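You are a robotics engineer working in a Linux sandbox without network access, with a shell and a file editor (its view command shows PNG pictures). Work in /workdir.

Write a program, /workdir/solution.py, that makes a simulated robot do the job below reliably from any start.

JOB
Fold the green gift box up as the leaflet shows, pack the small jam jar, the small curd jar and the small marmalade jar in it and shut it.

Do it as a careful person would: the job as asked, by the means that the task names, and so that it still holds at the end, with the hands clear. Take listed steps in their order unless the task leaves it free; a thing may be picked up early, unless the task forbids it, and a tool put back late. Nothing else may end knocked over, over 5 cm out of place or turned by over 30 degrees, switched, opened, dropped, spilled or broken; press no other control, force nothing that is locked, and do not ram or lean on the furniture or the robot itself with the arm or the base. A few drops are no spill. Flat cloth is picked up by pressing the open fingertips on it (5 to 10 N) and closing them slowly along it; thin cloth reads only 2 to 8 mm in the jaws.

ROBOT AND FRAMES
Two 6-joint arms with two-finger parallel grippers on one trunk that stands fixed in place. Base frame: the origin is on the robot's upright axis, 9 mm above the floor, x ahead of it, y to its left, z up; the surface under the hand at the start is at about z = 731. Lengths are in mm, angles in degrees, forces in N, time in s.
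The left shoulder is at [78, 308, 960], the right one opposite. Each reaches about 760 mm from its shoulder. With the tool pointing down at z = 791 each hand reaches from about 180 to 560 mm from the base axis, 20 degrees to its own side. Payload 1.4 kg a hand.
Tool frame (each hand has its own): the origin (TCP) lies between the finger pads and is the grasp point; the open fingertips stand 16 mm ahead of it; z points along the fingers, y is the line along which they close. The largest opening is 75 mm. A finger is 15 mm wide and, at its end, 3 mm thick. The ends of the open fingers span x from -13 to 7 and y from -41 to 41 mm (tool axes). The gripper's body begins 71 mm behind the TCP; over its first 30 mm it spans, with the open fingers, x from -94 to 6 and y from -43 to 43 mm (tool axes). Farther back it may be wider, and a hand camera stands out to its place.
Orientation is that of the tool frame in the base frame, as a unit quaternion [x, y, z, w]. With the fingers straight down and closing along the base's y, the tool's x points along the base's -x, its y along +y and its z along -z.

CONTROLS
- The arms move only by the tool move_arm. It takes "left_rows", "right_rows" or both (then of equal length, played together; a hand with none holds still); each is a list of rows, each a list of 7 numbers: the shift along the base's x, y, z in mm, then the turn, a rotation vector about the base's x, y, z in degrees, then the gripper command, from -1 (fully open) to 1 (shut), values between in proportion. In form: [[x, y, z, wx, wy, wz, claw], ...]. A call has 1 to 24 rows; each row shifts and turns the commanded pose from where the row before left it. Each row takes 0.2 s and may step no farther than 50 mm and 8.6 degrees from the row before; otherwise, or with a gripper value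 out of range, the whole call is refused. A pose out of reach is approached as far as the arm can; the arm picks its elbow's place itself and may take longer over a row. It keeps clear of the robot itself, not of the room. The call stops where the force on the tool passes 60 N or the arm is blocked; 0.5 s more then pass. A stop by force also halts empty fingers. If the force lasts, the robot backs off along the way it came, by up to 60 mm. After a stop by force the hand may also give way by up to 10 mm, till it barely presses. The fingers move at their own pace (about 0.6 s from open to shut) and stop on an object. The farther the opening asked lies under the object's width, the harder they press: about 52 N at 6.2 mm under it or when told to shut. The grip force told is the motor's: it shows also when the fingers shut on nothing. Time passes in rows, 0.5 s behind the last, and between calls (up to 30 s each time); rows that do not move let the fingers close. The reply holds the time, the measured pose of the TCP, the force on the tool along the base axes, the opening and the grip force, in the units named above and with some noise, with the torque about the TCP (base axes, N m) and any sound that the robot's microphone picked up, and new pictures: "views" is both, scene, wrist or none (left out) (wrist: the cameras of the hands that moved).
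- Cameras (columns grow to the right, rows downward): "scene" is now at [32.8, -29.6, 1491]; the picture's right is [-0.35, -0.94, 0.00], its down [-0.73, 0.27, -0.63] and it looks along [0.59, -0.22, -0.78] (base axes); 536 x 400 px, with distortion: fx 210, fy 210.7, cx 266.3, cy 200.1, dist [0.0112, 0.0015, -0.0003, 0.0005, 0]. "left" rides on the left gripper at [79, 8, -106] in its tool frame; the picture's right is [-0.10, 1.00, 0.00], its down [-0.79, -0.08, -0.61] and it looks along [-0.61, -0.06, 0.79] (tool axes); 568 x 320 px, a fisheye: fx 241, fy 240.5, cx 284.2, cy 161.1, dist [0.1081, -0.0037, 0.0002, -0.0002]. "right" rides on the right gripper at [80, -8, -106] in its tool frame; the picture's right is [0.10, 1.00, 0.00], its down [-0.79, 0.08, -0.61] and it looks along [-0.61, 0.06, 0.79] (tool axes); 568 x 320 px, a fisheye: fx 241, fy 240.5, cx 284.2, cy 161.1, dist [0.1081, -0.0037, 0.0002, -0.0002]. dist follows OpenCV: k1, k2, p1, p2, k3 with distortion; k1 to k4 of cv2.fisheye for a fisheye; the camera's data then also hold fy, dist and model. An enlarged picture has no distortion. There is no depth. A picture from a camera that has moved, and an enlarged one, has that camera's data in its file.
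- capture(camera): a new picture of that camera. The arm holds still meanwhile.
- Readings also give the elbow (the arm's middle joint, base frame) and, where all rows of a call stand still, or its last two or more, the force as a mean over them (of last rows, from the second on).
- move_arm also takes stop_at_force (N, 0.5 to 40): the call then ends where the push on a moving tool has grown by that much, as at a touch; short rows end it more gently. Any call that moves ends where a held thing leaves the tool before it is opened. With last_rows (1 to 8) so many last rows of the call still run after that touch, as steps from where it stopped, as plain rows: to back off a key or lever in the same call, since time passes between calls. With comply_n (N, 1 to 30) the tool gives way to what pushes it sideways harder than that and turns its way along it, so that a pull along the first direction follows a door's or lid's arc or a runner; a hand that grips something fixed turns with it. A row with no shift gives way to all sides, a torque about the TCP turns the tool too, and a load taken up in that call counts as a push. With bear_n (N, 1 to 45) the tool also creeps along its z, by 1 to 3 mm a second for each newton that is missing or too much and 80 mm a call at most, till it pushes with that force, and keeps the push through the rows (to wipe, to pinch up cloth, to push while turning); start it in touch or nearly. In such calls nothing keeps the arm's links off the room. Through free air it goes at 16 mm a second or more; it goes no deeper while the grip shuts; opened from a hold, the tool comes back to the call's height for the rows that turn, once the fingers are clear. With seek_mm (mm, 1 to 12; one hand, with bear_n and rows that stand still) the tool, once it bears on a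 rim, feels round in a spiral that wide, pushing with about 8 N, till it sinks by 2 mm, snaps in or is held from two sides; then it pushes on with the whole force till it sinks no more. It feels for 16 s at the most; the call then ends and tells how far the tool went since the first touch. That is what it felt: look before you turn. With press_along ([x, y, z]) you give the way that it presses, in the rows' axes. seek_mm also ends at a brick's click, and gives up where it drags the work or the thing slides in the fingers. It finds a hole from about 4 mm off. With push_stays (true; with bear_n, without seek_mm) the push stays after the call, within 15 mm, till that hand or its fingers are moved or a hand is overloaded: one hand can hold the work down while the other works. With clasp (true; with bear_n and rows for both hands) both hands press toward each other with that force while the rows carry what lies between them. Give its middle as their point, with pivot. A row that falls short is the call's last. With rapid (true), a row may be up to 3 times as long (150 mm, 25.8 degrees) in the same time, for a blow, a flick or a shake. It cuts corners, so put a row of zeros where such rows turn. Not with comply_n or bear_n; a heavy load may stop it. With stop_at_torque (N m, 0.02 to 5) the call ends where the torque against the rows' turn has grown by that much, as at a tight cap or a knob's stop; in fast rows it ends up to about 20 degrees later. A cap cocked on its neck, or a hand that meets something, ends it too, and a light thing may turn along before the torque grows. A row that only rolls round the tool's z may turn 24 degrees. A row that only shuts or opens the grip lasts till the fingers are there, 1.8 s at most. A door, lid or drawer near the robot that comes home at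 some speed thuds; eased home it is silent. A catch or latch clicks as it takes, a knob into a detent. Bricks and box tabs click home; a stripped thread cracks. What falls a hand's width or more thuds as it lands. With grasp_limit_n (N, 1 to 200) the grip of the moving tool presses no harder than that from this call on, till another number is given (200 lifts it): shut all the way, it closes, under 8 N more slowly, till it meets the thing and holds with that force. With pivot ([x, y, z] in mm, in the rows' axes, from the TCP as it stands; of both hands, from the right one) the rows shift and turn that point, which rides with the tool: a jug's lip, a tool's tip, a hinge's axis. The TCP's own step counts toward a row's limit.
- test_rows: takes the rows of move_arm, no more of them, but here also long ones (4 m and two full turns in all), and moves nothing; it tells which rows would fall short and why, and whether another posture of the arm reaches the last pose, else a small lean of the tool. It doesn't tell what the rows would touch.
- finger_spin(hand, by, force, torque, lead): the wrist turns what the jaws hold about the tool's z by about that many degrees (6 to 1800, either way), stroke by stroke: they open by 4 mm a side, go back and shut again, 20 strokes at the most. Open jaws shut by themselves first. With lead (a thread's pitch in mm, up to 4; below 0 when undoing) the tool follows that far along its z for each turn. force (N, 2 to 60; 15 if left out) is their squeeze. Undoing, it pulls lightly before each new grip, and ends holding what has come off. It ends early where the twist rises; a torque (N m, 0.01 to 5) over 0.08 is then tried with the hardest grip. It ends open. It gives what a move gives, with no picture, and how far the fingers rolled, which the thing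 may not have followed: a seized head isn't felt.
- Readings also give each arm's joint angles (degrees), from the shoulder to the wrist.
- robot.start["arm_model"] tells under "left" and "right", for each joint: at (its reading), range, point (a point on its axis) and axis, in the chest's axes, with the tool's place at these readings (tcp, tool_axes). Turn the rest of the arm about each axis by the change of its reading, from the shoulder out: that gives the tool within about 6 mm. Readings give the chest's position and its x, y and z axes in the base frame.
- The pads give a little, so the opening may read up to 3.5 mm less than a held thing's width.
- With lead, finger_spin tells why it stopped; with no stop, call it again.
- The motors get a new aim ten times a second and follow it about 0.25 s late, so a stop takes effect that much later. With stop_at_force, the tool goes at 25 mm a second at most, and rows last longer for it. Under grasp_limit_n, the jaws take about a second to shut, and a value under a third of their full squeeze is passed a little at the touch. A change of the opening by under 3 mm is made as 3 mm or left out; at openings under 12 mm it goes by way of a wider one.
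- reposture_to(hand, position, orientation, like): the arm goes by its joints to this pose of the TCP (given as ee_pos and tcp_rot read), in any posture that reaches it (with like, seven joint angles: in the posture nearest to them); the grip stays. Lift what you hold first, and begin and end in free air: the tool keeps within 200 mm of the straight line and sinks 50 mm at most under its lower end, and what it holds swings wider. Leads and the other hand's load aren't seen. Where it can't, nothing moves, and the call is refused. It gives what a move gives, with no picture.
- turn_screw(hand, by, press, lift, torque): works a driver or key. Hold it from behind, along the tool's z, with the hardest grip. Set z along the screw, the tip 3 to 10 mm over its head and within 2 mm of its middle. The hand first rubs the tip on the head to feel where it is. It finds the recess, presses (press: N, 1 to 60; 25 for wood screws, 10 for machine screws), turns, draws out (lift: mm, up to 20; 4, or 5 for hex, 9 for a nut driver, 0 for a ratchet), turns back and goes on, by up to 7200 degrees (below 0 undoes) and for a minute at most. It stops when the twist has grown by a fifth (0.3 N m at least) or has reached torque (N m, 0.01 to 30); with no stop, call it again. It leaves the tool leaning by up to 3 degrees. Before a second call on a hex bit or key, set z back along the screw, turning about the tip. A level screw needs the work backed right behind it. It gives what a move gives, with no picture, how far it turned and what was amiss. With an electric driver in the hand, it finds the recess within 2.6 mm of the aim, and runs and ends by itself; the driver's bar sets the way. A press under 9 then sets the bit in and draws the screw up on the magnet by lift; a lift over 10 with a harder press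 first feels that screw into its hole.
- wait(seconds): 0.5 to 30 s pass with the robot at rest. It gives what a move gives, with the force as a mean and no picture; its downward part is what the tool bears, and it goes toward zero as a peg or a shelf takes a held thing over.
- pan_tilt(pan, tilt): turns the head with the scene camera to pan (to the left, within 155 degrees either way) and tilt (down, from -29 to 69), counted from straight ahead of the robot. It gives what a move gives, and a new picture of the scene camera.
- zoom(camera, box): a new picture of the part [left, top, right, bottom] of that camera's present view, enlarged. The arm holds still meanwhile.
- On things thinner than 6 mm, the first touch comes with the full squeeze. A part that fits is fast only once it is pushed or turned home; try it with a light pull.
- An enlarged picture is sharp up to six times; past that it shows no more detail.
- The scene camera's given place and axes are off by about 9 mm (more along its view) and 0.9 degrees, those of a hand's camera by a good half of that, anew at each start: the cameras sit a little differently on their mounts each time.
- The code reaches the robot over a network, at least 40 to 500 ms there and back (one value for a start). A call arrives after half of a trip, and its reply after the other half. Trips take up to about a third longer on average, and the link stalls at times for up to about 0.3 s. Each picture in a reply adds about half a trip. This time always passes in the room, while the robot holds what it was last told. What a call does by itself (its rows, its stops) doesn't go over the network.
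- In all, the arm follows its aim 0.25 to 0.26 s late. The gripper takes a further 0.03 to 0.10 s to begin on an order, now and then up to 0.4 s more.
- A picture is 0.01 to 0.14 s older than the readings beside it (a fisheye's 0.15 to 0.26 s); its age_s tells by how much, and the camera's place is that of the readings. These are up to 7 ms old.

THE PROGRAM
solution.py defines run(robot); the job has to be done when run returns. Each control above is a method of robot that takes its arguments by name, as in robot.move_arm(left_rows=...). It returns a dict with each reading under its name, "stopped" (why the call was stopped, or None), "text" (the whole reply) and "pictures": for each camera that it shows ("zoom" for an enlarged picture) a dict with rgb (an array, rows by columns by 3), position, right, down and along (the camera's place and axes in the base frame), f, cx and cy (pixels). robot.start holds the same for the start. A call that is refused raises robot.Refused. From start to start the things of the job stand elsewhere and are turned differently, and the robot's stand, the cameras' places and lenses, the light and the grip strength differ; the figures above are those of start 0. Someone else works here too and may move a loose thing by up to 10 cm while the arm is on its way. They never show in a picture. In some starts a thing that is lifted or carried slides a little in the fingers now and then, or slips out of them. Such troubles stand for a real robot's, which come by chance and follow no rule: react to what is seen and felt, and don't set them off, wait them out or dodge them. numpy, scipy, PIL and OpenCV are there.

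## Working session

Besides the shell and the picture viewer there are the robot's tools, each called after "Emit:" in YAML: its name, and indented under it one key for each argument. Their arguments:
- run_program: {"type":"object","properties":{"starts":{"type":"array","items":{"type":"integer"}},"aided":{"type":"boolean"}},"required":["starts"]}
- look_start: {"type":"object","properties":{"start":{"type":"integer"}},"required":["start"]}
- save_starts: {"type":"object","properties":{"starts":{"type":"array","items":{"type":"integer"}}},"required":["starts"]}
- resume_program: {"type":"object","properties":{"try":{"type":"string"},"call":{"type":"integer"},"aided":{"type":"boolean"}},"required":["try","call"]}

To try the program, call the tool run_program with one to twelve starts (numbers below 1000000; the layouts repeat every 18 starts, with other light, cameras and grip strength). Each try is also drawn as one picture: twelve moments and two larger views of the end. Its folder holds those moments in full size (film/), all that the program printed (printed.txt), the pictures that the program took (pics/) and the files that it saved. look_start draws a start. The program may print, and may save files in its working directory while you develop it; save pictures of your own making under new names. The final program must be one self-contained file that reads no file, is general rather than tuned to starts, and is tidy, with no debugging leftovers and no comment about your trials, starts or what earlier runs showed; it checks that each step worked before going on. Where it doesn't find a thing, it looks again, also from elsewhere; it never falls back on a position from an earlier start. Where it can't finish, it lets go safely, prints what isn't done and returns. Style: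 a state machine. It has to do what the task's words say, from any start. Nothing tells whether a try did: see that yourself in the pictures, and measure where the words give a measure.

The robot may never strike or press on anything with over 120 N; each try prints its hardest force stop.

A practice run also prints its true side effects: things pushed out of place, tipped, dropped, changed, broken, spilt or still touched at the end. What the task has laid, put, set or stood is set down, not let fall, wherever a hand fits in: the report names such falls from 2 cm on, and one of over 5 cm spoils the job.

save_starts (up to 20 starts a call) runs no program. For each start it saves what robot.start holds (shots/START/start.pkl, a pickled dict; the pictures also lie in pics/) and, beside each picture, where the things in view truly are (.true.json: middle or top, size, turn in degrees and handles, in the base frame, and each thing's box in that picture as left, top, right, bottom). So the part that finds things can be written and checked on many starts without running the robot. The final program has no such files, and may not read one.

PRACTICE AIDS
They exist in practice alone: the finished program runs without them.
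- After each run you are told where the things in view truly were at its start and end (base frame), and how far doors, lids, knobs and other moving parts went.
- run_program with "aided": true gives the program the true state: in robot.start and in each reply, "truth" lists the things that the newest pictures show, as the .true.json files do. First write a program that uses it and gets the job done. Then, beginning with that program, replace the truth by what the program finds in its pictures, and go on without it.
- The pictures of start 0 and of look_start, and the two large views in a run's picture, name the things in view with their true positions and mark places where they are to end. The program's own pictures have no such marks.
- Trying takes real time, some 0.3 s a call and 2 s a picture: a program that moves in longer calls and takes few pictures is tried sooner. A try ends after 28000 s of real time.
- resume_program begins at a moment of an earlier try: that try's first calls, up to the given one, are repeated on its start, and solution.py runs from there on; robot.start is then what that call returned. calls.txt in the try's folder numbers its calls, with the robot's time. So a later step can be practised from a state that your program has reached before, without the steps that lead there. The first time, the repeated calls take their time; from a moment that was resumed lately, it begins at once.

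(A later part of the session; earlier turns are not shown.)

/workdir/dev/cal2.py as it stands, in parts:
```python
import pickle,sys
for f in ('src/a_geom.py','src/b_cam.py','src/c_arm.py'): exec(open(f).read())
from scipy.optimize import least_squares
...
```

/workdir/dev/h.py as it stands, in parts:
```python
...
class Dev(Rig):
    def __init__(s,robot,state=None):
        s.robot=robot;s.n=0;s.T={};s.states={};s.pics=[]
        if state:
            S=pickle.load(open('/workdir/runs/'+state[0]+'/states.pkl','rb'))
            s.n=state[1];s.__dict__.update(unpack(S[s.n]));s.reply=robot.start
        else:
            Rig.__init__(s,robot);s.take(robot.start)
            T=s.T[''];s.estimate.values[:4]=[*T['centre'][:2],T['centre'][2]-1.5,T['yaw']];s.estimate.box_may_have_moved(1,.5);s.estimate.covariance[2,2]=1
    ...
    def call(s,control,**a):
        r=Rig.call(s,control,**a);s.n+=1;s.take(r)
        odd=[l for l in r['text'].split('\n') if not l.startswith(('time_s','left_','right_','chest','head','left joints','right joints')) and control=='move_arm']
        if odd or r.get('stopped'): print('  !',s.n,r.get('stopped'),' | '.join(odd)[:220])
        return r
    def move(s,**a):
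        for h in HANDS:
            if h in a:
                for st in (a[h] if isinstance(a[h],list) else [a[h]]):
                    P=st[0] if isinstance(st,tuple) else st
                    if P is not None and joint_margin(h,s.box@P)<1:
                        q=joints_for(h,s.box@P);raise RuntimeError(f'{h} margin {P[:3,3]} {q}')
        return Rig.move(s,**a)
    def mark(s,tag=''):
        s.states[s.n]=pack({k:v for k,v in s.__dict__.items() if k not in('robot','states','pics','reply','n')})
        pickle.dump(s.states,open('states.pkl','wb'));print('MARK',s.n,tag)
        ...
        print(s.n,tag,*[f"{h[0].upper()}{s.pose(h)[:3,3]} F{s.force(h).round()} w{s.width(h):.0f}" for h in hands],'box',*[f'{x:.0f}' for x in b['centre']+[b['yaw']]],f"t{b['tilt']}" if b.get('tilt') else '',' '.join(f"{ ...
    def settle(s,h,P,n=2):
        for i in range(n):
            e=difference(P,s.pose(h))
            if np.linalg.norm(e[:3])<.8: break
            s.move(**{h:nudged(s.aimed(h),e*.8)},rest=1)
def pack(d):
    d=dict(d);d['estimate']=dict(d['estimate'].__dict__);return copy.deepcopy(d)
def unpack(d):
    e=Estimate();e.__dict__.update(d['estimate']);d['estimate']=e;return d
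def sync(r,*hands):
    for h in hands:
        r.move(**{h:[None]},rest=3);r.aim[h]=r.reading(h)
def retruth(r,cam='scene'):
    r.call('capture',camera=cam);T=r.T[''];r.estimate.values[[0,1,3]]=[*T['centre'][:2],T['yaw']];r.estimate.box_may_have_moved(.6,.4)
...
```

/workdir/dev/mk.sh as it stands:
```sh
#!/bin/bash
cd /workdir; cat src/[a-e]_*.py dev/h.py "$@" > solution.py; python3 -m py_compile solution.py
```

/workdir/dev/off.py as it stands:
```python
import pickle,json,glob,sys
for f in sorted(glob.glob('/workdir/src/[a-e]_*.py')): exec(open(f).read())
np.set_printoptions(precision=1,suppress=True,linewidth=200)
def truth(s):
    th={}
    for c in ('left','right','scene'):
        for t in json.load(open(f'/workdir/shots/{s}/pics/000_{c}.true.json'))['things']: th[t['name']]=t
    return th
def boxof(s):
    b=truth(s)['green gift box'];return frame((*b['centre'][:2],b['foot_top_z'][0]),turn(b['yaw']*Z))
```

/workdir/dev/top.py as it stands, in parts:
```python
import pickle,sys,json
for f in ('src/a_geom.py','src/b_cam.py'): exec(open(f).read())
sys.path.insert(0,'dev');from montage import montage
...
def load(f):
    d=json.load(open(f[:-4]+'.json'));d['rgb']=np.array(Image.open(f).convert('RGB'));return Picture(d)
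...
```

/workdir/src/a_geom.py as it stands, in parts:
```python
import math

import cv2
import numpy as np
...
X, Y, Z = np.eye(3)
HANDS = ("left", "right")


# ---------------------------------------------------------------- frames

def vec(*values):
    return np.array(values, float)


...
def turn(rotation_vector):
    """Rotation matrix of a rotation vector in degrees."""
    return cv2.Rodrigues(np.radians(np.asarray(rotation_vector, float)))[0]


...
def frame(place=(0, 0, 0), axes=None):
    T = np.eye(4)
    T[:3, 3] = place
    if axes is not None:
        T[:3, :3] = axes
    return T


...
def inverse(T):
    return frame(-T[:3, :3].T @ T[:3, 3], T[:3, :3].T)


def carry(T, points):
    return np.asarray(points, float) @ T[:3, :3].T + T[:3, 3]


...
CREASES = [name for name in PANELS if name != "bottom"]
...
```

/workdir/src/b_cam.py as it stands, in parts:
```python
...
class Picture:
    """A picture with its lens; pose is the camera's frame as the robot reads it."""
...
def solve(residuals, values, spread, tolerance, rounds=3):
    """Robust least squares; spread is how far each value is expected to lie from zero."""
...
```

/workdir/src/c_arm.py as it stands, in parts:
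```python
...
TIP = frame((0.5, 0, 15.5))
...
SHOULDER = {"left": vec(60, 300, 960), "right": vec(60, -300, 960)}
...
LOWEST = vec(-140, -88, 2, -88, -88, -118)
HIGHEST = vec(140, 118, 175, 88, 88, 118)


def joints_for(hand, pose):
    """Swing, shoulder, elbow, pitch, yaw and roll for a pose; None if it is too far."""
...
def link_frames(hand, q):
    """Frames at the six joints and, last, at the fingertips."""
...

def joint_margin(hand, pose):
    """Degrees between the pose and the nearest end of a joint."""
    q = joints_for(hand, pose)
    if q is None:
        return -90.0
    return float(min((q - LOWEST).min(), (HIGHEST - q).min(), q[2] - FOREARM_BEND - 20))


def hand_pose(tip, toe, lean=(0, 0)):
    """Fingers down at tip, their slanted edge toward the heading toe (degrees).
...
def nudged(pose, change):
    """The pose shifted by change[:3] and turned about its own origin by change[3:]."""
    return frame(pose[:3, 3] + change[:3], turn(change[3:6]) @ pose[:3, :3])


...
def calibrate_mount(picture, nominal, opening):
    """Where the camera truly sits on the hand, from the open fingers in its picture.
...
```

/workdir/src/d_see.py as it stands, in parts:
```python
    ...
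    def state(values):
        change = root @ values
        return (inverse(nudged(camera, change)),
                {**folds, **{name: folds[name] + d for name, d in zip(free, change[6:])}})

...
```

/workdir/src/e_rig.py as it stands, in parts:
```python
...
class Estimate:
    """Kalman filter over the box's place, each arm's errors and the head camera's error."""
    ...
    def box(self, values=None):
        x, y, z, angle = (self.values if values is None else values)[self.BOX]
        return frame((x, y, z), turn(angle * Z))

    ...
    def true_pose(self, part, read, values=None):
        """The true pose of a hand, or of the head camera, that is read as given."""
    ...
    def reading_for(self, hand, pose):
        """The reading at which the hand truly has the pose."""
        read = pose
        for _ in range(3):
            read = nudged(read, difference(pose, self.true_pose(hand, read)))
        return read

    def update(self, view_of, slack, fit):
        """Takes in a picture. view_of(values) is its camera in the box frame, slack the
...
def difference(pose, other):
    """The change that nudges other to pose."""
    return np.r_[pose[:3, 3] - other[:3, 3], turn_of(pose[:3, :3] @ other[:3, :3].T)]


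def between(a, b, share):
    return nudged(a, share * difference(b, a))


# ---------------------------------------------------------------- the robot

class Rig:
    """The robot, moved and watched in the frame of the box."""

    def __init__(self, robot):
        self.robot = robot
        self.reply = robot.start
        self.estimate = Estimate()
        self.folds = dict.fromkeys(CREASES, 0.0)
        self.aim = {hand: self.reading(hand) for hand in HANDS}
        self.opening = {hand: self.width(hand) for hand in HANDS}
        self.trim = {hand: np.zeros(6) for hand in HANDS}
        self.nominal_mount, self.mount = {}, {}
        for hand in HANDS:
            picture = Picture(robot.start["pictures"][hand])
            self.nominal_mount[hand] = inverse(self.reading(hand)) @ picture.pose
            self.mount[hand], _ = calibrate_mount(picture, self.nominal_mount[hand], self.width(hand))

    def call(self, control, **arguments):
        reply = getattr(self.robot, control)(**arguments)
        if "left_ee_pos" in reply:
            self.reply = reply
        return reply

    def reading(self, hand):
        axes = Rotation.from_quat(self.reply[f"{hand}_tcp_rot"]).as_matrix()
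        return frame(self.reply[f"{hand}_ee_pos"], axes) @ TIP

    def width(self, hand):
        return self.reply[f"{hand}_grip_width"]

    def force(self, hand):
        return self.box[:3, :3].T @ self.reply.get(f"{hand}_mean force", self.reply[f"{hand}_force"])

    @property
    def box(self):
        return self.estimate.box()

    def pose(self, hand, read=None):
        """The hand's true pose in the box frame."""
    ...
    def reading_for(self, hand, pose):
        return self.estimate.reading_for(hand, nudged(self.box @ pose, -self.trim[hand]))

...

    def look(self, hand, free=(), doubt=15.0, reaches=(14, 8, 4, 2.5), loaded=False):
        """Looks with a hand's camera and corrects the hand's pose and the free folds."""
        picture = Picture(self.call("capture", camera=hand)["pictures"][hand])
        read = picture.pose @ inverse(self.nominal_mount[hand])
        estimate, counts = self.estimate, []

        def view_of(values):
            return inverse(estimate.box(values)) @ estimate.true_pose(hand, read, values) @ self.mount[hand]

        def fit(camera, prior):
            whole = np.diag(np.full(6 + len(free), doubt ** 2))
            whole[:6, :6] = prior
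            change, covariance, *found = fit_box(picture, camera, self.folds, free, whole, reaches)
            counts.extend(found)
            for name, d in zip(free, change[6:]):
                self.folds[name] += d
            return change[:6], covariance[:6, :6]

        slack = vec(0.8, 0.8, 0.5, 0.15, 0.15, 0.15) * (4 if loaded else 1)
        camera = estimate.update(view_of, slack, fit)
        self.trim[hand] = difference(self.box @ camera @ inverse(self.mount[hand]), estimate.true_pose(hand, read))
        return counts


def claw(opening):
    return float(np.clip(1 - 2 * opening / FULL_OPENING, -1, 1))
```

```bash
cd /workdir; cat runs/024_start10/printed.txt; cat > dev/e17.py <<'EOF'
def run(robot):
    r=Dev(robot,('025_start10',39));h='right';log=[]
    W=lambda P:inverse(r.box)@P
    zt=r.box[2,3]
    P=lambda dx,dy,z:W(hand_pose([380+dx,-330+dy,zt+z],0))
    def rep(tag):
        a,b=r.aim[h],r.reading(h);log.append((tag,a,b,dict(r.reply,pictures=None)))
        print(tag,'t',r.reply['time_s'],'lag',difference(a,b),'dq',joints_for(h,a)-joints_for(h,b),'F',vec(*r.reply[h+'_force']),'M',r.reply[h+'_moment'])
    r.aim[h]=r.reading(h)
    r.move(right=P(0,0,60),rest=0);rep('arrive')
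    for i in range(2): r.call('wait',seconds=1);rep('wait')
    for d in ((3,0,60),(6,0,60),(6,3,60),(6,6,60),(6,6,57),(6,6,54),(0,0,20)):
        r.move(right=P(*d));rep(str(d))
    for z in (0,-10,-20,-40):
        r.move(right=P(0,0,z),speed=60);rep(f'z{z}')
        r.call('wait',seconds=1);rep('wait')
    r.call('wait',seconds=4);rep('wait')
    for d in ((10,0),(20,0),(0,0),(0,10),(0,20),(0,0)):
        r.move(right=P(*d,-40),speed=60);rep(str(d))
    r.move(right=P(0,0,-8),speed=60);rep('light')
    for d in range(10,70,10):
        r.move(right=P(0,-d,-8),speed=50);rep(f'slide{d}')
    r.move(right=P(0,-60,40),speed=60);rep('up');r.call('wait',seconds=1);rep('wait')
    pickle.dump(log,open('log.pkl','wb'))
EOF
dev/mk.sh dev/e17.py
```

```text
[180, 211] [174, 206]
15 squeeze L[-146.6   75.8    2.4] F[-6. -4.  9.] w0 R[147.   78.7   2.2] F[ 3. -0.  4.] w0 box 378 13 750 -66  
17 moved L[-144.    78.3    0.1] F[-11. -11.  19.] w0 R[168.2  58.3   2.5] F[-0.  4. -0.] w0 box 371 10 750 -69  
[221, 223] [219, 221]
21 free L[-154.3   73.5   96.5] F[-1.  0. -2.] w0 R[154.4  76.4  96.1] F[-0.  0. -2.] w0 box 371 10 750 -69  
MARK 21 
```

Emit:
resume_program:
  try: "025_start10"
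  call: 39
  aided: true

```text
start 10: the program ran to its end; ended at 102 s after 34 calls; force stops 0; side effects: none; picture: runs/026_start10/film.png
truly, at the start (base frame, mm): green gift box middle [378.0, 13.0, 750.0], turned -66.0 degrees; small jam jar middle [547.0, 221.0, 768.0], turned -179.0 degrees; green gift box inside top [381.0, 14.0, 751.0], turned -66.0 degrees; small curd jar middle [448.0, 307.0, 768.0], turned 30.0 degrees; small marmalade jar middle [609.0, -188.0, 768.0], turned 60.0 degrees; green gift box right front ear middle [350.0, -124.0, 750.0], turned to -0.0 degrees (shut 90.0, open 0.0); green gift box front wall middle [302.0, -22.0, 750.0], turned to 0.0 degrees (shut 90.0, open 0.0); green gift box right outer wall middle [429.0, -101.0, 750.0], turned to -0.0 degrees (shut 90.0, open 0.0); green gift box right wall top middle [444.0, -133.0, 750.0], turned to -0.0 degrees (shut 90.0, open 0.0); green gift box right inner wall middle [458.0, -164.0, 750.0], turned to -0.0 degrees (shut 90.0, open 0.0); green gift box right back ear middle [498.0, -56.0, 750.0], turned to 0.0 degrees (shut 90.0, open 0.0); green gift box left front ear middle [257.0, 81.0, 750.0], turned to -0.0 degrees (shut 90.0, open 0.0); green gift box back wall middle [454.0, 47.0, 750.0], turned to -0.0 degrees (shut 90.0, open 0.0); green gift box left outer wall middle [326.0, 126.0, 750.0], turned to -0.0 degrees (shut 90.0, open 0.0); green gift box left wall top middle [312.0, 158.0, 750.0], turned to -0.0 degrees (shut 90.0, open 0.0); green gift box left back ear middle [406.0, 149.0, 750.0], turned to 0.0 degrees (shut 90.0, open 0.0)
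truly, at the end (base frame, mm): green gift box middle [388.0, -2.0, 750.0], turned -89.0 degrees; small jam jar middle [547.0, 221.0, 768.0], turned -179.0 degrees; green gift box inside top [392.0, -1.0, 751.0], turned -89.0 degrees; small curd jar middle [418.0, 444.0, 768.0], turned 31.0 degrees; small marmalade jar middle [609.0, -188.0, 768.0], turned 60.0 degrees; green gift box left back ear middle [467.0, 113.0, 750.0], turned to 0.1 degrees (shut 90.0, open 0.0); green gift box left lid wing middle [550.0, 108.0, 750.0], turned to 0.0 degrees (shut 90.0, open 0.0); green gift box left outer wall middle [385.0, 123.0, 750.0], turned to -0.0 degrees (shut 90.0, open 0.0); green gift box left wall top middle [384.0, 158.0, 750.0], turned to 0.0 degrees (shut 90.0, open 0.0); green gift box left inner wall middle [383.0, 192.0, 750.0], turned to 0.0 degrees (shut 90.0, open 0.0); green gift box back wall middle [471.0, 1.0, 750.0], turned to -0.0 degrees (shut 90.0, open 0.0); green gift box lid middle [553.0, 3.0, 750.0], turned to -0.0 degrees (shut 90.0, open 0.0); green gift box right inner wall middle [393.0, -195.0, 750.0], turned to 0.0 degrees (shut 90.0, open 0.0); green gift box tuck flap middle [630.0, 5.0, 750.0], turned to 0.0 degrees (shut 90.0, open 0.0); green gift box left front ear middle [304.0, 109.0, 750.0], turned to 0.0 degrees (shut 90.0, open 0.0); green gift box right wall top middle [392.0, -161.0, 750.0], turned to -0.0 degrees (shut 90.0, open 0.0)
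truly, parts that move: green gift box right front ear turns from 90 (shut) to 0 (open) degrees: -0 at the start, -0 to 0.1 on the way, 0.1 at the end; green gift box front wall turns from 90 (shut) to 0 (open) degrees: 0 at the start, 0 to 0 on the way, -0 at the end; green gift box right outer wall turns from 90 (shut) to 0 (open) degrees: -0 at the start, -0 to 0.1 on the way, -0 at the end; green gift box right wall top turns from 90 (shut) to 0 (open) degrees: -0 at the start, -0 to -0 on the way, -0 at the end; green gift box right inner wall turns from 90 (shut) to 0 (open) degrees: -0 at the start, -0 to -0 on the way, 0 at the end; green gift box right back ear turns from 90 (shut) to 0 (open) degrees: 0 at the start, 0 to 0 on the way, 0 at the end; green gift box left front ear turns from 90 (shut) to 0 (open) degrees: -0 at the start, -0 to -0 on the way, 0 at the end; green gift box back wall turns from 90 (shut) to 0 (open) degrees: -0 at the start, -0 to -0 on the way, -0 at the end
02]
wait t 77.0 lag [ -0.2  -1.8 -19.7  -0.4   0.5   0.1] dq [-0.   3.3 -0.1 -2.8  0.5 -0.1] F [-0.7  0.5  9.6] M [-0.05, -0.01, 0.02]
z-40 t 78.2 lag [ -0.6  -1.4 -39.4  -0.4   0.3   0.1] dq [-0.   6.2  0.5 -6.4  0.4 -0.1] F [-4.3  1.1 23.3] M [-0.12, -0.22, 0.0]
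wait t 80.0 lag [ -0.5  -1.4 -39.5  -0.4   0.2   0.1] dq [-0.   6.1  0.6 -6.6  0.4 -0.1] F [-4.2  0.8 21.6] M [-0.08, -0.2, 0.02]
wait t 84.7 lag [ -0.5  -1.4 -39.5  -0.4   0.2   0.1] dq [-0.   6.1  0.6 -6.6  0.4 -0.1] F [-5.   0.9 22. ] M [-0.07, -0.18, 0.01]
(10, 0) t 85.7 lag [  9.3  -2.2 -40.1  -0.6  -2.1   0. ] dq [ 0.   5.6  0.7 -8.5  0.4 -0. ] F [-4.2  0.2 20.4] M [-0.08, -0.27, 0.03]
(20, 0) t 86.7 lag [ 19.1  -2.7 -40.6  -0.8  -4.2   0. ] dq [ 0.   5.3  0.4 -9.9  0.4  0. ] F [-4.9 -0.1 19.7] M [-0.1, -0.32, 0.06]
(0, 0) t 87.9 lag [ -0.8  -1.2 -39.6  -0.4  -0.5   0.1] dq [-0.   5.5  1.6 -7.7  0.4 -0.1] F [ 1.4 -0.6 23.5] M [-0.03, -0.19, -0.01]
(0, 10) t 88.8 lag [ -0.5   6.  -39.4   0.3  -0.4  -0.2] dq [ 0.7  5.6  1.4 -7.4 -0.4  0.9] F [-1.4 -1.9 20.4] M [-0.03, -0.16, 0.05]
(0, 20) t 89.9 lag [ -0.6  15.3 -39.1   2.6  -0.3  -0.2] dq [ 1.1  5.6  1.4 -7.2 -2.6  1.2] F [ 1.  -3.3 21.2] M [0.01, -0.16, 0.06]
(0, 0) t 91.1 lag [ -0.3  -1.5 -39.3   0.5  -0.3  -0.1] dq [-0.5  5.8  1.1 -7.1 -0.5 -0.5] F [-1.7  1.3 21.8] M [-0.1, -0.29, 0.01]
light t 92.5 lag [-0.3 -2.  -8.7 -0.1 -0.3 -0. ] dq [-0.3  1.   0.7 -2.   0.  -0.3] F [ 4.4 -0.6  1.6] M [-0.04, 0.02, -0.01]
slide10 t 93.4 lag [ -0.3 -10.3  -8.3  -1.6  -0.1   0.1] dq [-0.8  1.1  0.4 -1.7  1.6 -0.8] F [1.5 2.3 3.1] M [-0.03, -0.03, -0.04]
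slide20 t 94.5 lag [  0.1 -16.7  -8.4  -3.1   0.2   0.3] dq [-1.   1.4 -0.1 -1.4  3.2 -1.1] F [-0.2  4.8  3.8] M [-0.04, 0.04, -0.02]
slide30 t 95.5 lag [  0.2 -16.6  -8.9  -3.7   0.5   0.4] dq [-0.7  1.6 -0.5 -1.3  3.7 -0.9] F [-1.5  4.7  1.9] M [0.03, 0.06, -0.07]
slide40 t 96.5 lag [  0.7 -16.6  -8.7  -3.7   0.3   0.5] dq [-0.6  1.5 -0.4 -1.5  3.8 -0.9] F [-3.5  4.   4.4] M [0.02, -0.04, -0.03]
slide50 t 97.5 lag [  0.6 -18.4  -9.2  -3.7   0.2   0.1] dq [-1.   1.6 -0.4 -1.7  3.7 -0.9] F [-1.5  3.9  3.5] M [0.02, 0.05, -0.03]
slide60 t 98.5 lag [  0.7 -18.2  -9.2  -3.6   0.2   0. ] dq [-1.   1.5 -0.4 -1.8  3.6 -0.8] F [-1.6  5.3  3.1] M [0.05, 0.04, -0.02]
up t 100.2 lag [ 2.3 -4.1  0.5 -1.3 -0.1  0.6] dq [ 0.2  0.2 -0.5 -0.1  1.3 -0.3] F [-1.6  0.4 -1.5] M [0.04, -0.1, -0.04]
wait t 102.0 lag [ 1.8 -4.1  0.3 -1.2 -0.1  0.4] dq [ 0.1  0.1 -0.4 -0.1  1.2 -0.3] F [ 0.7  1.  -0.5] M [0.04, -0.05, -0.06]
```

```bash
cd /workdir; head -18 runs/026_start10/printed.txt | cut -c1-150; cat > dev/kid.py <<'EOF'
exec(open('/workdir/dev/off.py').read())
log=pickle.load(open('runs/026_start10/log.pkl','rb'));h='right'
ax=[2,1,1,1,0,2];D=[];Tq=[]
for tag,a,b,rep in log:
    q=joints_for(h,b);L=link_frames(h,q);p=vec(*rep[h+'_ee_pos']);F=vec(*rep[h+'_force']);M=vec(*rep[h+'_moment'])
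    tq=[L[i][:3,ax[i]]@(np.cross((p-L[i][:3,3])/1000,F)+M) for i in range(6)]
    D.append(joints_for(h,a)-q);Tq.append(tq)
D=np.array(D);Tq=np.array(Tq)
np.set_printoptions(precision=2)
for i in range(6):
    A=np.c_[np.radians(D[:,i]),np.ones(len(D))];c=np.linalg.lstsq(A,-Tq[:,i],rcond=None)[0];print(i,c,np.std(A@c+Tq[:,i]))
for l,d,t in zip(log,D,Tq): print(l[0],d,-t)
EOF
python3 dev/kid.py
```

```text
arrive t 57.8 lag [ 1.7 -1.  -2.3 -0.4  0.3  0.2] dq [ 0.1  0.9 -0.7  0.1  0.4 -0.1] F [-1.6  0.2  0.9] M [-0.01, 0.01, 0.02]
wait t 59.6 lag [ 1.7 -1.  -2.4 -0.4  0.3  0.2] dq [ 0.1  0.9 -0.7  0.1  0.4 -0.1] F [-0.8  0.  -0.6] M [-0.05, -0.02, -0.06]
wait t 61.4 lag [ 1.7 -1.  -2.4 -0.4  0.3  0.2] dq [ 0.1  0.9 -0.7  0.1  0.4 -0.1] F [-0.8 -0.2  0. ] M [-0.01, -0.05, -0.04]
(3, 0, 60) t 62.4 lag [ 1.6 -1.8 -2.  -0.3  0.3 -0. ] dq [-0.1  0.8 -0.7  0.2  0.3 -0.1] F [-2.4 -0.2 -1.4] M [0.01, -0.09, 0.09]
(6, 0, 60) t 63.4 lag [ 0.7 -1.  -2.7 -0.4  0.4  0.1] dq [ 0.1  0.8 -0.5  0.1  0.4  0. ] F [-3.1  1.   0.2] M [0.02, -0.05, 0.02]
(6, 3, 60) t 64.4 lag [ 0.6 -0.5 -2.7 -0.4  0.6  0.1] dq [ 0.2  0.9 -0.6  0.3  0.5  0.1] F [-2.3  0.4  0.1] M [-0.01, -0.04, 0.0]
(6, 6, 60) t 65.4 lag [ 0.6 -0.1 -3.1 -0.4  0.5 -0. ] dq [ 0.2  0.8 -0.5  0.   0.5  0.3] F [-0.4 -0.2  0.9] M [-0.02, -0.01, 0.01]
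(6, 6, 57) t 66.4 lag [-0.3 -0.3 -4.7 -0.4  0.6 -0. ] dq [ 0.2  1.  -0.2 -0.2  0.5  0.2] F [-0.3 -0.1  0. ] M [0.03, 0.01, 0.0]
(6, 6, 54) t 67.4 lag [-0.1 -0.9 -4.5 -0.4  0.5 -0. ] dq [ 0.1  0.9 -0.2 -0.3  0.5  0.1] F [ 3.  -1.3  0.8] M [0.01, 0.01, 0.01]
(0, 0, 20) t 68.5 lag [ 0.7 -1.9 -4.9 -0.4  0.4  0.1] dq [-0.1  1.1 -0.4 -0.3  0.4 -0.1] F [0.4 0.2 1.3] M [-0.03, 0.08, -0.03]
z0 t 69.7 lag [ 0.4 -3.1 -5.4 -0.4  0.5  0.1] dq [-0.3  1.3 -0.6 -0.2  0.5 -0.3] F [ 0.8 -0.3  1.2] M [-0.03, 0.03, 0.05]
wait t 71.5 lag [ 0.5 -2.7 -5.6 -0.4  0.5  0.1] dq [-0.2  1.3 -0.6 -0.3  0.5 -0.3] F [0.  0.  0.7] M [0.01, 0.03, -0.03]
z-10 t 72.5 lag [-0.1 -2.1 -9.9 -0.4  0.5  0.1] dq [-0.1  1.8 -0.3 -1.1  0.5 -0.2] F [-1.7  0.4  5.3] M [0.0, -0.03, -0.01]
wait t 74.2 lag [ -0.1  -2.1 -10.   -0.4   0.5   0.1] dq [-0.1  1.9 -0.3 -1.1  0.5 -0.2] F [-0.8  0.2  4.6] M [-0.03, -0.06, -0.04]
z-20 t 75.2 lag [ -0.2  -1.6 -19.6  -0.4   0.5   0.1] dq [-0.   3.3 -0.1 -2.8  0.5 -0.1] F [-1.9  0.3 10.3] M [-0.02, -0.04, -0.02]
wait t 77.0 lag [ -0.2  -1.8 -19.7  -0.4   0.5   0.1] dq [-0.   3.3 -0.1 -2.8  0.5 -0.1] F [-0.7  0.5  9.6] M [-0.05, -0.01, 0.02]
z-40 t 78.2 lag [ -0.6  -1.4 -39.4  -0.4   0.3   0.1] dq [-0.   6.2  0.5 -6.4  0.4 -0.1] F [-4.3  1.1 23.3] M [-0.12, -0.22, 0.0]
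wait t 80.0 lag [ -0.5  -1.4 -39.5  -0.4   0.2   0.1] dq [-0.   6.1  0.6 -6.6  0.4 -0.1] F [-4.2  0.8 21.6] M [-0.08, -0.2, 0.02]
0 [64.95 -0.07] 0.2338070037433885
1 [70.61 -1.02] 0.5679526609689834
2 [97.97  0.55] 0.4738097365655987
3 [11.07 -0.16] 0.4956041294402477
4 [12.69 -0.09] 0.10077902071783541
5 [11.82 -0.01] 0.04897617070867925
arrive [ 0.11  0.85 -0.69  0.14  0.44 -0.07] [-0.04  0.04 -0.44 -0.44 -0.    0.01]
wait [ 0.11  0.86 -0.69  0.12  0.44 -0.07] [ 0.08 -0.26 -0.36 -0.13 -0.06 -0.06]
wait [ 0.11  0.86 -0.69  0.12  0.44 -0.07] [ 0.13 -0.05 -0.23 -0.13 -0.05 -0.03]
(3, 0, 60) [-0.1   0.83 -0.73  0.21  0.33 -0.06] [ 0.04 -0.65 -1.   -0.4  -0.06  0.1 ]
(6, 0, 60) [ 0.09  0.82 -0.53  0.11  0.45  0.02] [-0.26 -0.31 -1.06 -0.72  0.14 -0.02]
(6, 3, 60) [ 0.16  0.9  -0.64  0.26  0.47  0.09] [-0.07 -0.24 -0.78 -0.52  0.03 -0.02]
(6, 6, 60) [ 0.22  0.85 -0.47  0.05  0.47  0.26] [ 0.06  0.23  0.02 -0.13 -0.06  0.02]
(6, 6, 57) [ 0.18  0.97 -0.23 -0.2   0.48  0.23] [ 0.04 -0.05 -0.12 -0.08  0.01  0.01]
(6, 6, 54) [ 0.09  0.89 -0.16 -0.29  0.48  0.14] [ 0.35  0.66  1.24  0.68 -0.17  0.07]
(0, 0, 20) [-0.06  1.09 -0.42 -0.34  0.44 -0.13] [-0.04  0.38  0.26 -0.06  0.01 -0.05]
z0 [-0.25  1.26 -0.58 -0.22  0.46 -0.32] [ 0.02  0.49  0.47  0.1  -0.07  0.06]
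wait [-0.19  1.3  -0.59 -0.25  0.46 -0.26] [ 0.03  0.18  0.07 -0.07  0.01 -0.03]
z-10 [-0.1   1.84 -0.32 -1.06  0.45 -0.17] [-0.07  1.27  0.05 -0.66  0.06 -0.04]
wait [-0.1   1.85 -0.31 -1.08  0.45 -0.17] [-0.    1.27  0.36 -0.38  0.01 -0.06]
z-20 [-0.02  3.29 -0.07 -2.76  0.45 -0.09] [-0.02  2.74  0.66 -0.96  0.03 -0.05]
wait [-0.05  3.31 -0.07 -2.77  0.45 -0.12] [-0.16  2.73  1.02 -0.67  0.04 -0.02]
z-40 [-0.01  6.16  0.52 -6.43  0.43 -0.07] [-0.23  6.33  1.61 -2.08  0.06 -0.09]
wait [-0.01  6.1   0.63 -6.59  0.42 -0.08] [-0.16  5.82  1.4  -1.99  0.05 -0.05]
wait [-0.01  6.1   0.63 -6.59  0.42 -0.08] [-0.16  5.76  1.11 -2.22  0.06 -0.06]
(10, 0) [ 0.01  5.59  0.69 -8.46  0.45 -0.01] [ 0.02  5.56  1.23 -2.02 -0.04 -0.01]
(20, 0) [ 0.03  5.28  0.38 -9.91  0.39  0.04] [ 0.1   5.29  0.84 -2.24 -0.13  0.03]
(0, 0) [-0.02  5.46  1.64 -7.66  0.36 -0.07] [ 0.16  7.51  3.9  -0.82 -0.05 -0.02]
(0, 10) [ 0.73  5.59  1.42 -7.36 -0.4   0.88] [ 0.59  6.01  2.38 -1.29 -0.35  0.11]
(0, 20) [ 1.09  5.61  1.35 -7.16 -2.63  1.18] [ 0.97  6.72  3.47 -0.75 -0.64  0.22]
(0, 0) [-0.5   5.77  1.08 -7.07 -0.51 -0.46] [-0.38  6.45  2.49 -1.36  0.11 -0.07]
light [-0.31  0.97  0.72 -1.99  0.05 -0.26] [ 0.09  1.33  1.98  0.95 -0.08  0.01]
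slide10 [-0.81  1.08  0.38 -1.74  1.63 -0.83] [-0.73  1.21  0.95  0.16  0.4  -0.15]
slide20 [-1.    1.36 -0.15 -1.41  3.2  -1.1 ] [-1.5   0.94  0.15 -0.44  0.77 -0.25]
slide30 [-0.69  1.61 -0.45 -1.25  3.73 -0.9 ] [-1.36  0.07 -0.7  -0.7   0.77 -0.29]
slide40 [-0.64  1.5  -0.39 -1.47  3.76 -0.94] [-1.06  0.54 -1.05 -1.2   0.61 -0.22]
slide50 [-0.97  1.58 -0.41 -1.66  3.69 -0.93] [-1.12  0.56 -0.48 -0.79  0.62 -0.22]
slide60 [-0.96  1.53 -0.36 -1.8   3.61 -0.8 ] [-1.55  0.35 -0.73 -0.88  0.85 -0.27]
up [ 0.16  0.17 -0.51 -0.05  1.29 -0.34] [ 0.05 -0.63 -0.76 -0.22  0.07 -0.04]
wait [ 0.07  0.13 -0.38 -0.11  1.18 -0.31] [-0.31 -0.05  0.12  0.17  0.25 -0.1 ]
```

```bash
cd /workdir; cat runs/020_start12/printed.txt | cut -c1-140; cat runs/019_start12/printed.txt | cut -c1-140; cat runs/018_start12/printed.txt | cut -c1-170
```

```text
45 low R[238.7  10.1  10.3] F[-0. -1.  2.] w0 box 410 141 745 -102  ri=32 rt=-1
48 a60 R[191.5   7.1  33.4] F[ 0.  0. -2.] w0 box 410 141 745 -102  ri=47 rt=1 ro=1
50 back R[206.8   9.8   8.3] F[ 0. -1.  2.] w0 box 410 141 745 -102  ri=43 rt=1
MARK 50 
52 a90 R[172.8   7.   43.8] F[ 3. -3.  1.] w0 box 410 141 745 -102  ri=67 rt=5 ro=4
54 back R[206.7   9.    9.2] F[-0. -1.  2.] w0 box 410 141 745 -102  ri=43 rt=1
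MARK 54 
56 a110 R[161.1   6.3  43.7] F[ 5. -3.  1.] w0 box 410 141 745 -102  ri=83 rt=8 ro=2
58 back R[206.2   9.1   9.2] F[-0. -0.  1.] w0 box 410 141 745 -102  ri=44 rt=1
MARK 58 
61 a130 R[145.8   6.5  38.4] F[ 3. -1.  1.] w0 box 410 141 745 -102  ri=106 rt=9
63 back R[201.9   9.7  21.1] F[-1.  0.  2.] w0 box 410 141 745 -102  ri=56 rt=1
MARK 63 
66 a150 R[130.8   6.2  29.2] F[ 2. -1.  1.] w0 box 410 141 745 -102  ri=132 rt=8
68 back R[193.6  10.2  32.5] F[ 0. -1.  1.] w0 box 410 141 745 -102  ri=72 rt=1
MARK 68 
71 a170 R[123.1   7.8  17. ] F[ 2. -0.  1.] w0 box 410 141 745 -102  ri=153 rt=7
73 back R[181.3   9.5  40.7] F[-1.  1.  0.] w0 box 410 141 745 -102  ri=85 rt=1
MARK 73 
75 wait R[181.3   9.5  40.7] F[-1.  1. -0.] w0 box 410 141 745 -102  ri=85 rt=1
MARK 75 
41 a70 R[186.    7.   40.2] F[ 1.  0. -2.] w0 box 410 141 745 -102  ri=32 rt=-1
43 back R[201.8   9.2  30.2] F[-1. -0.  1.] w0 box 410 141 745 -102  ri=32 rt=-1
MARK 43 
45 a95 R[163.2   8.4  50.3] F[ 2. -2.  0.] w0 box 410 141 745 -102  ri=32 rt=-1
47 back R[201.7   9.3  29.2] F[-0.  0.  1.] w0 box 410 141 745 -102  ri=32 rt=-1
MARK 47 
49 a115 R[147.5   8.5  46. ] F[ 4. -3.  0.] w0 box 410 141 745 -102  ri=32 rt=-1
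51 back R[194.1  10.2  38.8] F[-0.  0.  1.] w0 box 410 141 745 -102  ri=32 rt=-1
MARK 51 
53 a135 R[134.    8.6  37.8] F[ 3. -2.  0.] w0 box 410 141 745 -102  rt=-1 ri=32
55 back R[179.7   7.4  42.7] F[-2.  2. -1.] w0 box 410 141 745 -102  ri=32 rt=-1
MARK 55 
57 a155 R[123.7   8.   24.6] F[ 2. -2.  1.] w0 box 410 141 745 -102  rt=-1 ri=32
59 back R[163.8   7.4  45.6] F[-2.  2. -1.] w0 box 410 141 745 -102  ri=32 rt=-1
MARK 59 
61 a170 R[118.    8.9  13.7] F[ 1. -0.  0.] w0 box 410 141 745 -102  rt=-1 ri=32
63 back R[151.1   6.9  42.5] F[-3.  3. -1.] w0 box 410 141 745 -102  ri=32 rt=-1
MARK 63 
65 wait R[151.1   6.9  42.5] F[-2.  1. -0.] w0 box 410 141 745 -102  ri=32 rt=-1
MARK 65 
41 a70 R[189.1   7.9  24. ] F[ 1.  0. -1.] w0 box 409 138 745 -102  
43 back R[204.7   9.7  12. ] F[-1.  0.  2.] w0 box 409 138 745 -102  
MARK 43 
45 a95 R[167.2   8.   33. ] F[ 2. -3.  1.] w0 box 409 138 745 -102  
47 back R[204.9   8.7  11.8] F[-0. -0.  1.] w0 box 409 138 745 -102  
MARK 47 
49 a115 R[149.6   9.3  29.4] F[ 3. -2.  0.] w0 box 409 138 745 -102  
51 back R[196.1   9.3  21.2] F[ 0. -1.  2.] w0 box 409 138 745 -102  
MARK 51 
53 a135 R[134.9   9.5  21.5] F[ 3. -2.  0.] w0 box 409 138 745 -102  
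55 back R[182.6   7.4  25.8] F[-2.  2. -1.] w0 box 409 138 745 -102  
MARK 55 
  ! 56 None the right forearm leant on something, up to 5 N
57 a155 R[124.4  13.1  12.5] F[ 2. -1.  1.] w0 box 409 138 745 -102  
  ! 58 None the right forearm leant on something, up to 4 N
59 back R[165.    6.6  28.2] F[-3.  2. -1.] w0 box 409 138 745 -102  
MARK 59 
  ! 60 None the right forearm leant on something, up to 6 N
61 a170 R[121.2  15.7   2.5] F[ 3. -1.  2.] w0 box 409 138 745 -102  
63 back R[154.4   6.   27.4] F[-3.  2. -1.] w0 box 409 138 745 -102  
MARK 63 
65 wait R[154.4   6.   27.4] F[-2.  1. -1.] w0 box 409 138 745 -102  
MARK 65 
```

```bash
cd /workdir; cat dev/e13.py; cat > /tmp/l.py <<'EOF'
exec(open('/workdir/dev/off.py').read())
for s in range(18):
    t=truth(s);b=t['green gift box']
    print(s,vec(*b['centre']).round().astype(int),b['yaw'],[(n.split()[1],*map(int,t[n]['centre'][:2])) for n in sorted(t) if n.endswith('jar') and 'centre' in t[n]])
EOF
python3 /tmp/l.py
```

```text
def run(robot):
    r=Dev(robot)
    R=lambda u,z,l=10:padpose([u,0,z],90,(l,0),40,X)
    r.move(right=(R(80,100),40),left=inverse(r.box)@hand_pose([300,330,930],0),rest=2);print(r.look('right',reaches=(30,20,12,6,3)))
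    r.move(right=R(80,15),rest=2);print(r.look('right'));r.settle('right',R(76,15));r.mark()
    r.move(right=R(76,-4),speed=30,rest=2);r.look('right');r.rep('down','right')
    for u in (80,84,88,92,96,100):
        r.move(right=R(u,-4),speed=20,rest=1);r.look('right');r.rep(f'u{u}','right')
    r.call('zoom',camera='right',box=[234,100,334,175])
    r.mark()
0 [ 461 -156  733] -66.0 [('curd', 380, 135), ('jam', 639, 136), ('marmalade', 583, -428)]
1 [438 -99 743] -97.0 [('curd', 630, 51), ('jam', 556, 197), ('marmalade', 368, -463)]
2 [ 446 -197  733] -129.0 [('curd', 480, 118), ('jam', 556, 102), ('marmalade', 563, -426)]
3 [482  21 738] -122.0 [('curd', 486, 298), ('jam', 439, 211), ('marmalade', 463, -326)]
4 [460 -85 741] -88.0 [('curd', 686, 21), ('jam', 441, 240), ('marmalade', 667, -355)]
5 [425 128 737] 39.0 [('curd', 539, 411), ('jam', 357, 434), ('marmalade', 448, -106)]
6 [ 460 -132  741] -88.0 [('curd', 429, 149), ('jam', 658, 65), ('marmalade', 346, -348)]
7 [508  75 745] 138.0 [('curd', 610, 376), ('jam', 387, 382), ('marmalade', 662, -124)]
8 [406 -49 736] -120.0 [('curd', 550, 155), ('jam', 627, 232), ('marmalade', 455, -306)]
9 [ 476 -100  748] -149.0 [('curd', 416, 123), ('jam', 593, 214), ('marmalade', 462, -362)]
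10 [378  13 750] -66.0 [('curd', 448, 307), ('jam', 547, 221), ('marmalade', 609, -188)]
11 [405 220 733] 92.0 [('curd', 273, 519), ('jam', 177, 507), ('marmalade', 306, 60)]
12 [408 139 745] -102.0 [('curd', 572, 314), ('jam', 386, 398), ('marmalade', 629, -123)]
13 [363  27 743] -177.0 [('curd', 475, 206), ('jam', 570, 295), ('marmalade', 351, -322)]
14 [444 165 741] -86.0 [('curd', 364, 499), ('jam', 482, 490), ('marmalade', 537, -152)]
15 [447  20 744] -137.0 [('curd', 466, 349), ('jam', 277, 358), ('marmalade', 543, -266)]
16 [303 -53 736] -105.0 [('curd', 557, 137), ('jam', 340, 307), ('marmalade', 489, -309)]
17 [503 -33 739] 95.0 [('curd', 635, 263), ('jam', 506, 272), ('marmalade', 413, -288)]
```

```bash
cd /workdir; python3 - <<'EOF'
s=open('src/e_rig.py').read()
a=s.index('# ---------------------------------------------------------------- the robot')
new='''# ---------------------------------------------------------------- the robot

class Goal(NamedTuple):
    """A pose of the fingertips in the box frame, an opening, and a force to exert there."""
    pose: np.ndarray
    opening: float = None
    push: np.ndarray = np.zeros(3)


class Rig:
    """The robot, moved and watched in the frame of the box."""

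    def __init__(self, robot):
        self.robot = robot
        self.reply = robot.start
        self.estimate = Estimate()
        self.folds = dict.fromkeys(CREASES, 0.0)
        self.aim = {hand: self.reading(hand) for hand in HANDS}
        self.opening = {hand: self.width(hand) for hand in HANDS}
        self.goal = dict.fromkeys(HANDS)
        self.sag = {hand: np.zeros(6) for hand in HANDS}
        self.trim = {hand: np.zeros(6) for hand in HANDS}
        self.nominal_mount, self.mount = {}, {}
        for hand in HANDS:
            picture = Picture(robot.start["pictures"][hand])
            self.nominal_mount[hand] = inverse(self.reading(hand)) @ picture.pose
            self.mount[hand], _ = calibrate_mount(picture, self.nominal_mount[hand], self.width(hand))

    def call(self, control, **arguments):
        reply = getattr(self.robot, control)(**arguments)
        if "left_ee_pos" in reply:
            self.reply = reply
        return reply

    def reading(self, hand):
        axes = Rotation.from_quat(self.reply[f"{hand}_tcp_rot"]).as_matrix()
        return frame(self.reply[f"{hand}_ee_pos"], axes) @ TIP

    def width(self, hand):
        return self.reply[f"{hand}_grip_width"]

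    @property
    def box(self):
        return self.estimate.box()

    def pose(self, hand):
        """The hand's true pose in the box frame."""
        return inverse(self.box) @ nudged(self.estimate.true_pose(hand, self.reading(hand)), self.trim[hand])

    def lag(self, hand):
        """From the fingertips to their goal."""
        return self.goal[hand].pose[:3, 3] - self.pose(hand)[:3, 3]

    def joints(self, hand, pose):
        """The joint readings at which the hand truly has the pose."""
        q = joints_for(hand, self.estimate.reading_for(hand, nudged(self.box @ pose, -self.trim[hand])))
        if q is None:
            raise Trouble(f"the {hand} hand can't reach its place")
        return q

    def levers(self, hand, q):
        """Torque on each joint, in N m, for each newton at the fingertips along the box's axes."""
        return tip_levers(hand, q) @ self.box[:3, :3]

    def force(self, hand):
        """The force that the fingertips exert, from how far the joints give way."""
        q = joints_for(hand, self.reading(hand))
        give = joints_for(hand, self.aim[hand]) - q - self.sag[hand]
        return np.linalg.lstsq(self.levers(hand, q) / STIFFNESS[:, None], give, rcond=None)[0]

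    def push_to_shift(self, hand, shift, pressing=None):
        """The added push that shifts the fingertips so; none of it lies along pressing."""
        levers = self.levers(hand, joints_for(hand, self.reading(hand)))
        compliance = 1000 * levers.T @ (levers * np.radians(1 / STIFFNESS)[:, None])
        free = np.eye(3) if pressing is None else np.linalg.svd([pressing])[2][1:]
        return free.T @ np.linalg.solve(free @ compliance @ free.T, free @ shift)

    def aim_for(self, hand, goal):
        q = self.joints(hand, goal.pose)
        return link_frames(hand, q + self.sag[hand] + self.levers(hand, q) @ goal.push / STIFFNESS)[-1]

    def move(self, speed=150.0, rest=0, **arguments):
        """Moves each named hand through its goals or poses; with None it waits a turn.

        The hands' lists are played together; other arguments go to move_arm.
        """
        paths = {hand: arguments.pop(hand) for hand in HANDS if hand in arguments}
        paths = {hand: path if isinstance(path, list) else [path] for hand, path in paths.items()}
        rows = {hand: [] for hand in paths}
        for index in range(max(map(len, paths.values()))):
            legs, count = {}, 1
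            for hand, path in paths.items():
                before = self.aim[hand], self.opening[hand]
                if index < len(path) and path[index] is not None:
                    goal = path[index] if isinstance(path[index], Goal) else Goal(path[index])
                    self.goal[hand], self.aim[hand] = goal, self.aim_for(hand, goal)
                    if goal.opening is not None:
                        self.opening[hand] = goal.opening
                legs[hand] = (*before, self.aim[hand], self.opening[hand])
                change = difference(self.aim[hand], before[0])
                count = max(count, math.ceil(np.linalg.norm(change[:3]) / (0.2 * speed)),
                            math.ceil(np.linalg.norm(change[3:]) / min(7.0, speed / 10)))
            for hand, (a, was, b, now) in legs.items():
                tools = [between(a, b, i / count) @ inverse(TIP) for i in range(count + 1)]
                rows[hand] += [[*difference(tools[i + 1], tools[i]), claw(was + (now - was) * (i + 1) / count)]
                               for i in range(count)]
        for hand in rows:
            rows[hand] += [[0] * 6 + [claw(self.opening[hand])]] * rest
        for first in range(0, len(next(iter(rows.values()))), 24):
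            part = {f"{hand}_rows": np.round(r[first:first + 24], 4).tolist() for hand, r in rows.items()}
            reply = self.call("move_arm", **part, **arguments)
            if reply["stopped"] or "out of reach" in reply["text"]:
                self.aim.update({hand: self.reading(hand) for hand in rows})
                raise Trouble(f"a move was stopped: {reply['stopped'] or 'out of reach'}")

    def learn_sag(self, hand, share):
        """To be called in free air."""
        give = joints_for(hand, self.aim[hand]) - joints_for(hand, self.reading(hand))
        self.sag[hand] += share * (give - self.sag[hand])

    def go(self, **arguments):
        """A move that ends in free air."""
        self.move(**arguments)
        for hand in HANDS:
            if hand in arguments:
                self.learn_sag(hand, 0.4)

    def settle(self, *hands, tolerance=1.2):
        """Brings hands that are in free air closer to their goals."""
        for _ in range(4):
            off = [hand for hand in hands if np.linalg.norm(self.lag(hand)) > tolerance]
            if not off:
                return
            for hand in off:
                self.learn_sag(hand, 0.9)
            self.move(**{hand: self.goal[hand] for hand in off})

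'''
b=s.index('    def look(self, hand')
open('src/e_rig.py','w').write(s[:a]+new+s[b:])
s=open('src/a_geom.py').read()
s=s.replace('import math\n','import math\nfrom typing import NamedTuple\n').replace('HANDS = ("left", "right")\n','HANDS = ("left", "right")\n\n\nclass Trouble(Exception):\n    """A step didn\'t go as planned."""\n')
open('src/a_geom.py','w').write(s)
s=open('src/c_arm.py').read()
s=s.replace('HIGHEST = vec(140, 118, 175, 88, 88, 118)\n','HIGHEST = vec(140, 118, 175, 88, 88, 118)\nSTIFFNESS = np.radians(vec(80, 80, 80, 10, 10, 10))  # N m for each degree that a joint gives\n')
s=s.replace('def joint_margin(','''def tip_levers(hand, q):
    """Torque on each joint, in N m, for each newton at the fingertips along the base's axes."""
    *links, tip = link_frames(hand, q)
    return np.array([np.cross(link[:3, axis], tip[:3, 3] - link[:3, 3]) / 1000
                     for link, axis in zip(links, (2, 1, 1, 1, 0, 2))])


def joint_margin(''')
open('src/c_arm.py','w').write(s)
s=open('dev/h.py').read()
s=s.replace("s.n=state[1];s.__dict__.update(unpack(S[s.n]));s.reply=robot.start","s.goal=dict.fromkeys(HANDS);s.sag={h:np.zeros(6) for h in HANDS}\n            s.n=state[1];s.__dict__.update(unpack(S[s.n]));s.reply=robot.start")
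a=s.index('    def settle(s');b=s.index('def pack(')
s=s[:a]+s[b:]
s=s.replace("d=dict(d);d['estimate']=dict(d['estimate'].__dict__);","d=dict(d);d['estimate']=dict(d['estimate'].__dict__);d['goal']={h:g and tuple(g) for h,g in d['goal'].items()};")
s=s.replace("d['estimate']=e;return d","d['estimate']=e\n    if 'goal' in d: d['goal']={h:g and Goal(*g) for h,g in d['goal'].items()}\n    return d")
s=s.replace("        r.move(**{h:[None]},rest=3);r.aim[h]=r.reading(h)","        r.aim[h]=r.reading(h)")
open('dev/h.py','w').write(s)
EOF
cat > dev/e18.py <<'EOF'
def easy(hand,tip,extra=0):
    """world pose with the fingertips at tip, comfortable for the arm"""
    tip=np.asarray(tip,float);d=tip[:2]-SHOULDER[hand][:2];far=np.linalg.norm(d);d=d/far
    lean=-d*np.clip((far-430)/4+extra,0,60)+vec(np.clip((290-tip[0])/1.7,0,40),0)
    return hand_pose(tip,math.degrees(math.atan2(d[1],d[0])),lean)
def run(robot):
    r=Dev(robot,('025_start10',39));zt=r.box[2,3];sync(r,*HANDS)
    W=lambda P:inverse(r.box)@P
    J={'left':((547,221),(500,450)),'right':((609,-188),(470,-430))}
    P=lambda h,k,z:W(easy(h,[*J[h][k],zt+z],5))
    r.go(**{h:Goal(P(h,0,80),75) for h in HANDS})
    r.go(**{h:P(h,0,16) for h in HANDS});r.settle(*HANDS);r.rep('at',*HANDS);print([r.lag(h) for h in HANDS],r.sag)
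    r.move(**{h:Goal(P(h,0,16),0) for h in HANDS},grasp_limit_n=20,rest=5);r.rep('grip',*HANDS)
    r.move(**{h:[P(h,0,45),P(h,1,45),P(h,1,14)] for h in HANDS});r.rep('put',*HANDS)
    r.move(**{h:Goal(P(h,1,14),75) for h in HANDS},rest=2,grasp_limit_n=200)
    r.go(**{h:P(h,1,90) for h in HANDS});r.mark()
    B0=r.box;B1=frame((410,0,zt),turn(-100*Z))
    def P(h,t,off,z):
        s=1 if h=='right' else -1
        p=carry(between(B0,B1,t),[s*(137.3+off),-s*(52.2+off),z])
        return inverse(r.box)@easy(h,p)
    r.go(**{h:Goal(P(h,0,14,80),0) for h in HANDS})
    r.go(**{h:P(h,0,14,12) for h in HANDS});print(r.look('left'),r.look('right'));r.settle(*HANDS);r.rep('low',*HANDS)
    push={h:-3*Z for h in HANDS}
    def step(t,off):
        r.move(**{h:Goal(P(h,t,off,0),push=push[h]) for h in HANDS},speed=60)
        for h in HANDS: push[h]=push[h]+0.8*r.push_to_shift(h,r.lag(h),Z)
        print('  lag',*[r.lag(h) for h in HANDS],'push',*push.values(),'F',*[r.force(h) for h in HANDS])
    step(0,14);step(0,5);step(0,5)
    for t in (.33,.67,1,1): step(t,5)
    r.rep('t',*HANDS,cam='scene')
    B0=B1;B1=frame((410,0,zt),turn(-90*Z))
    for t in (.33,.67,1,1): step(t,5)
    r.go(**{h:[P(h,1,12,10),P(h,1,14,100)] for h in HANDS});retruth(r);print(r.look('left'),r.look('right'));r.rep('free',*HANDS);print(r.sag);r.mark()
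EOF
dev/mk.sh dev/e18.py
```

```text
(no output)
```

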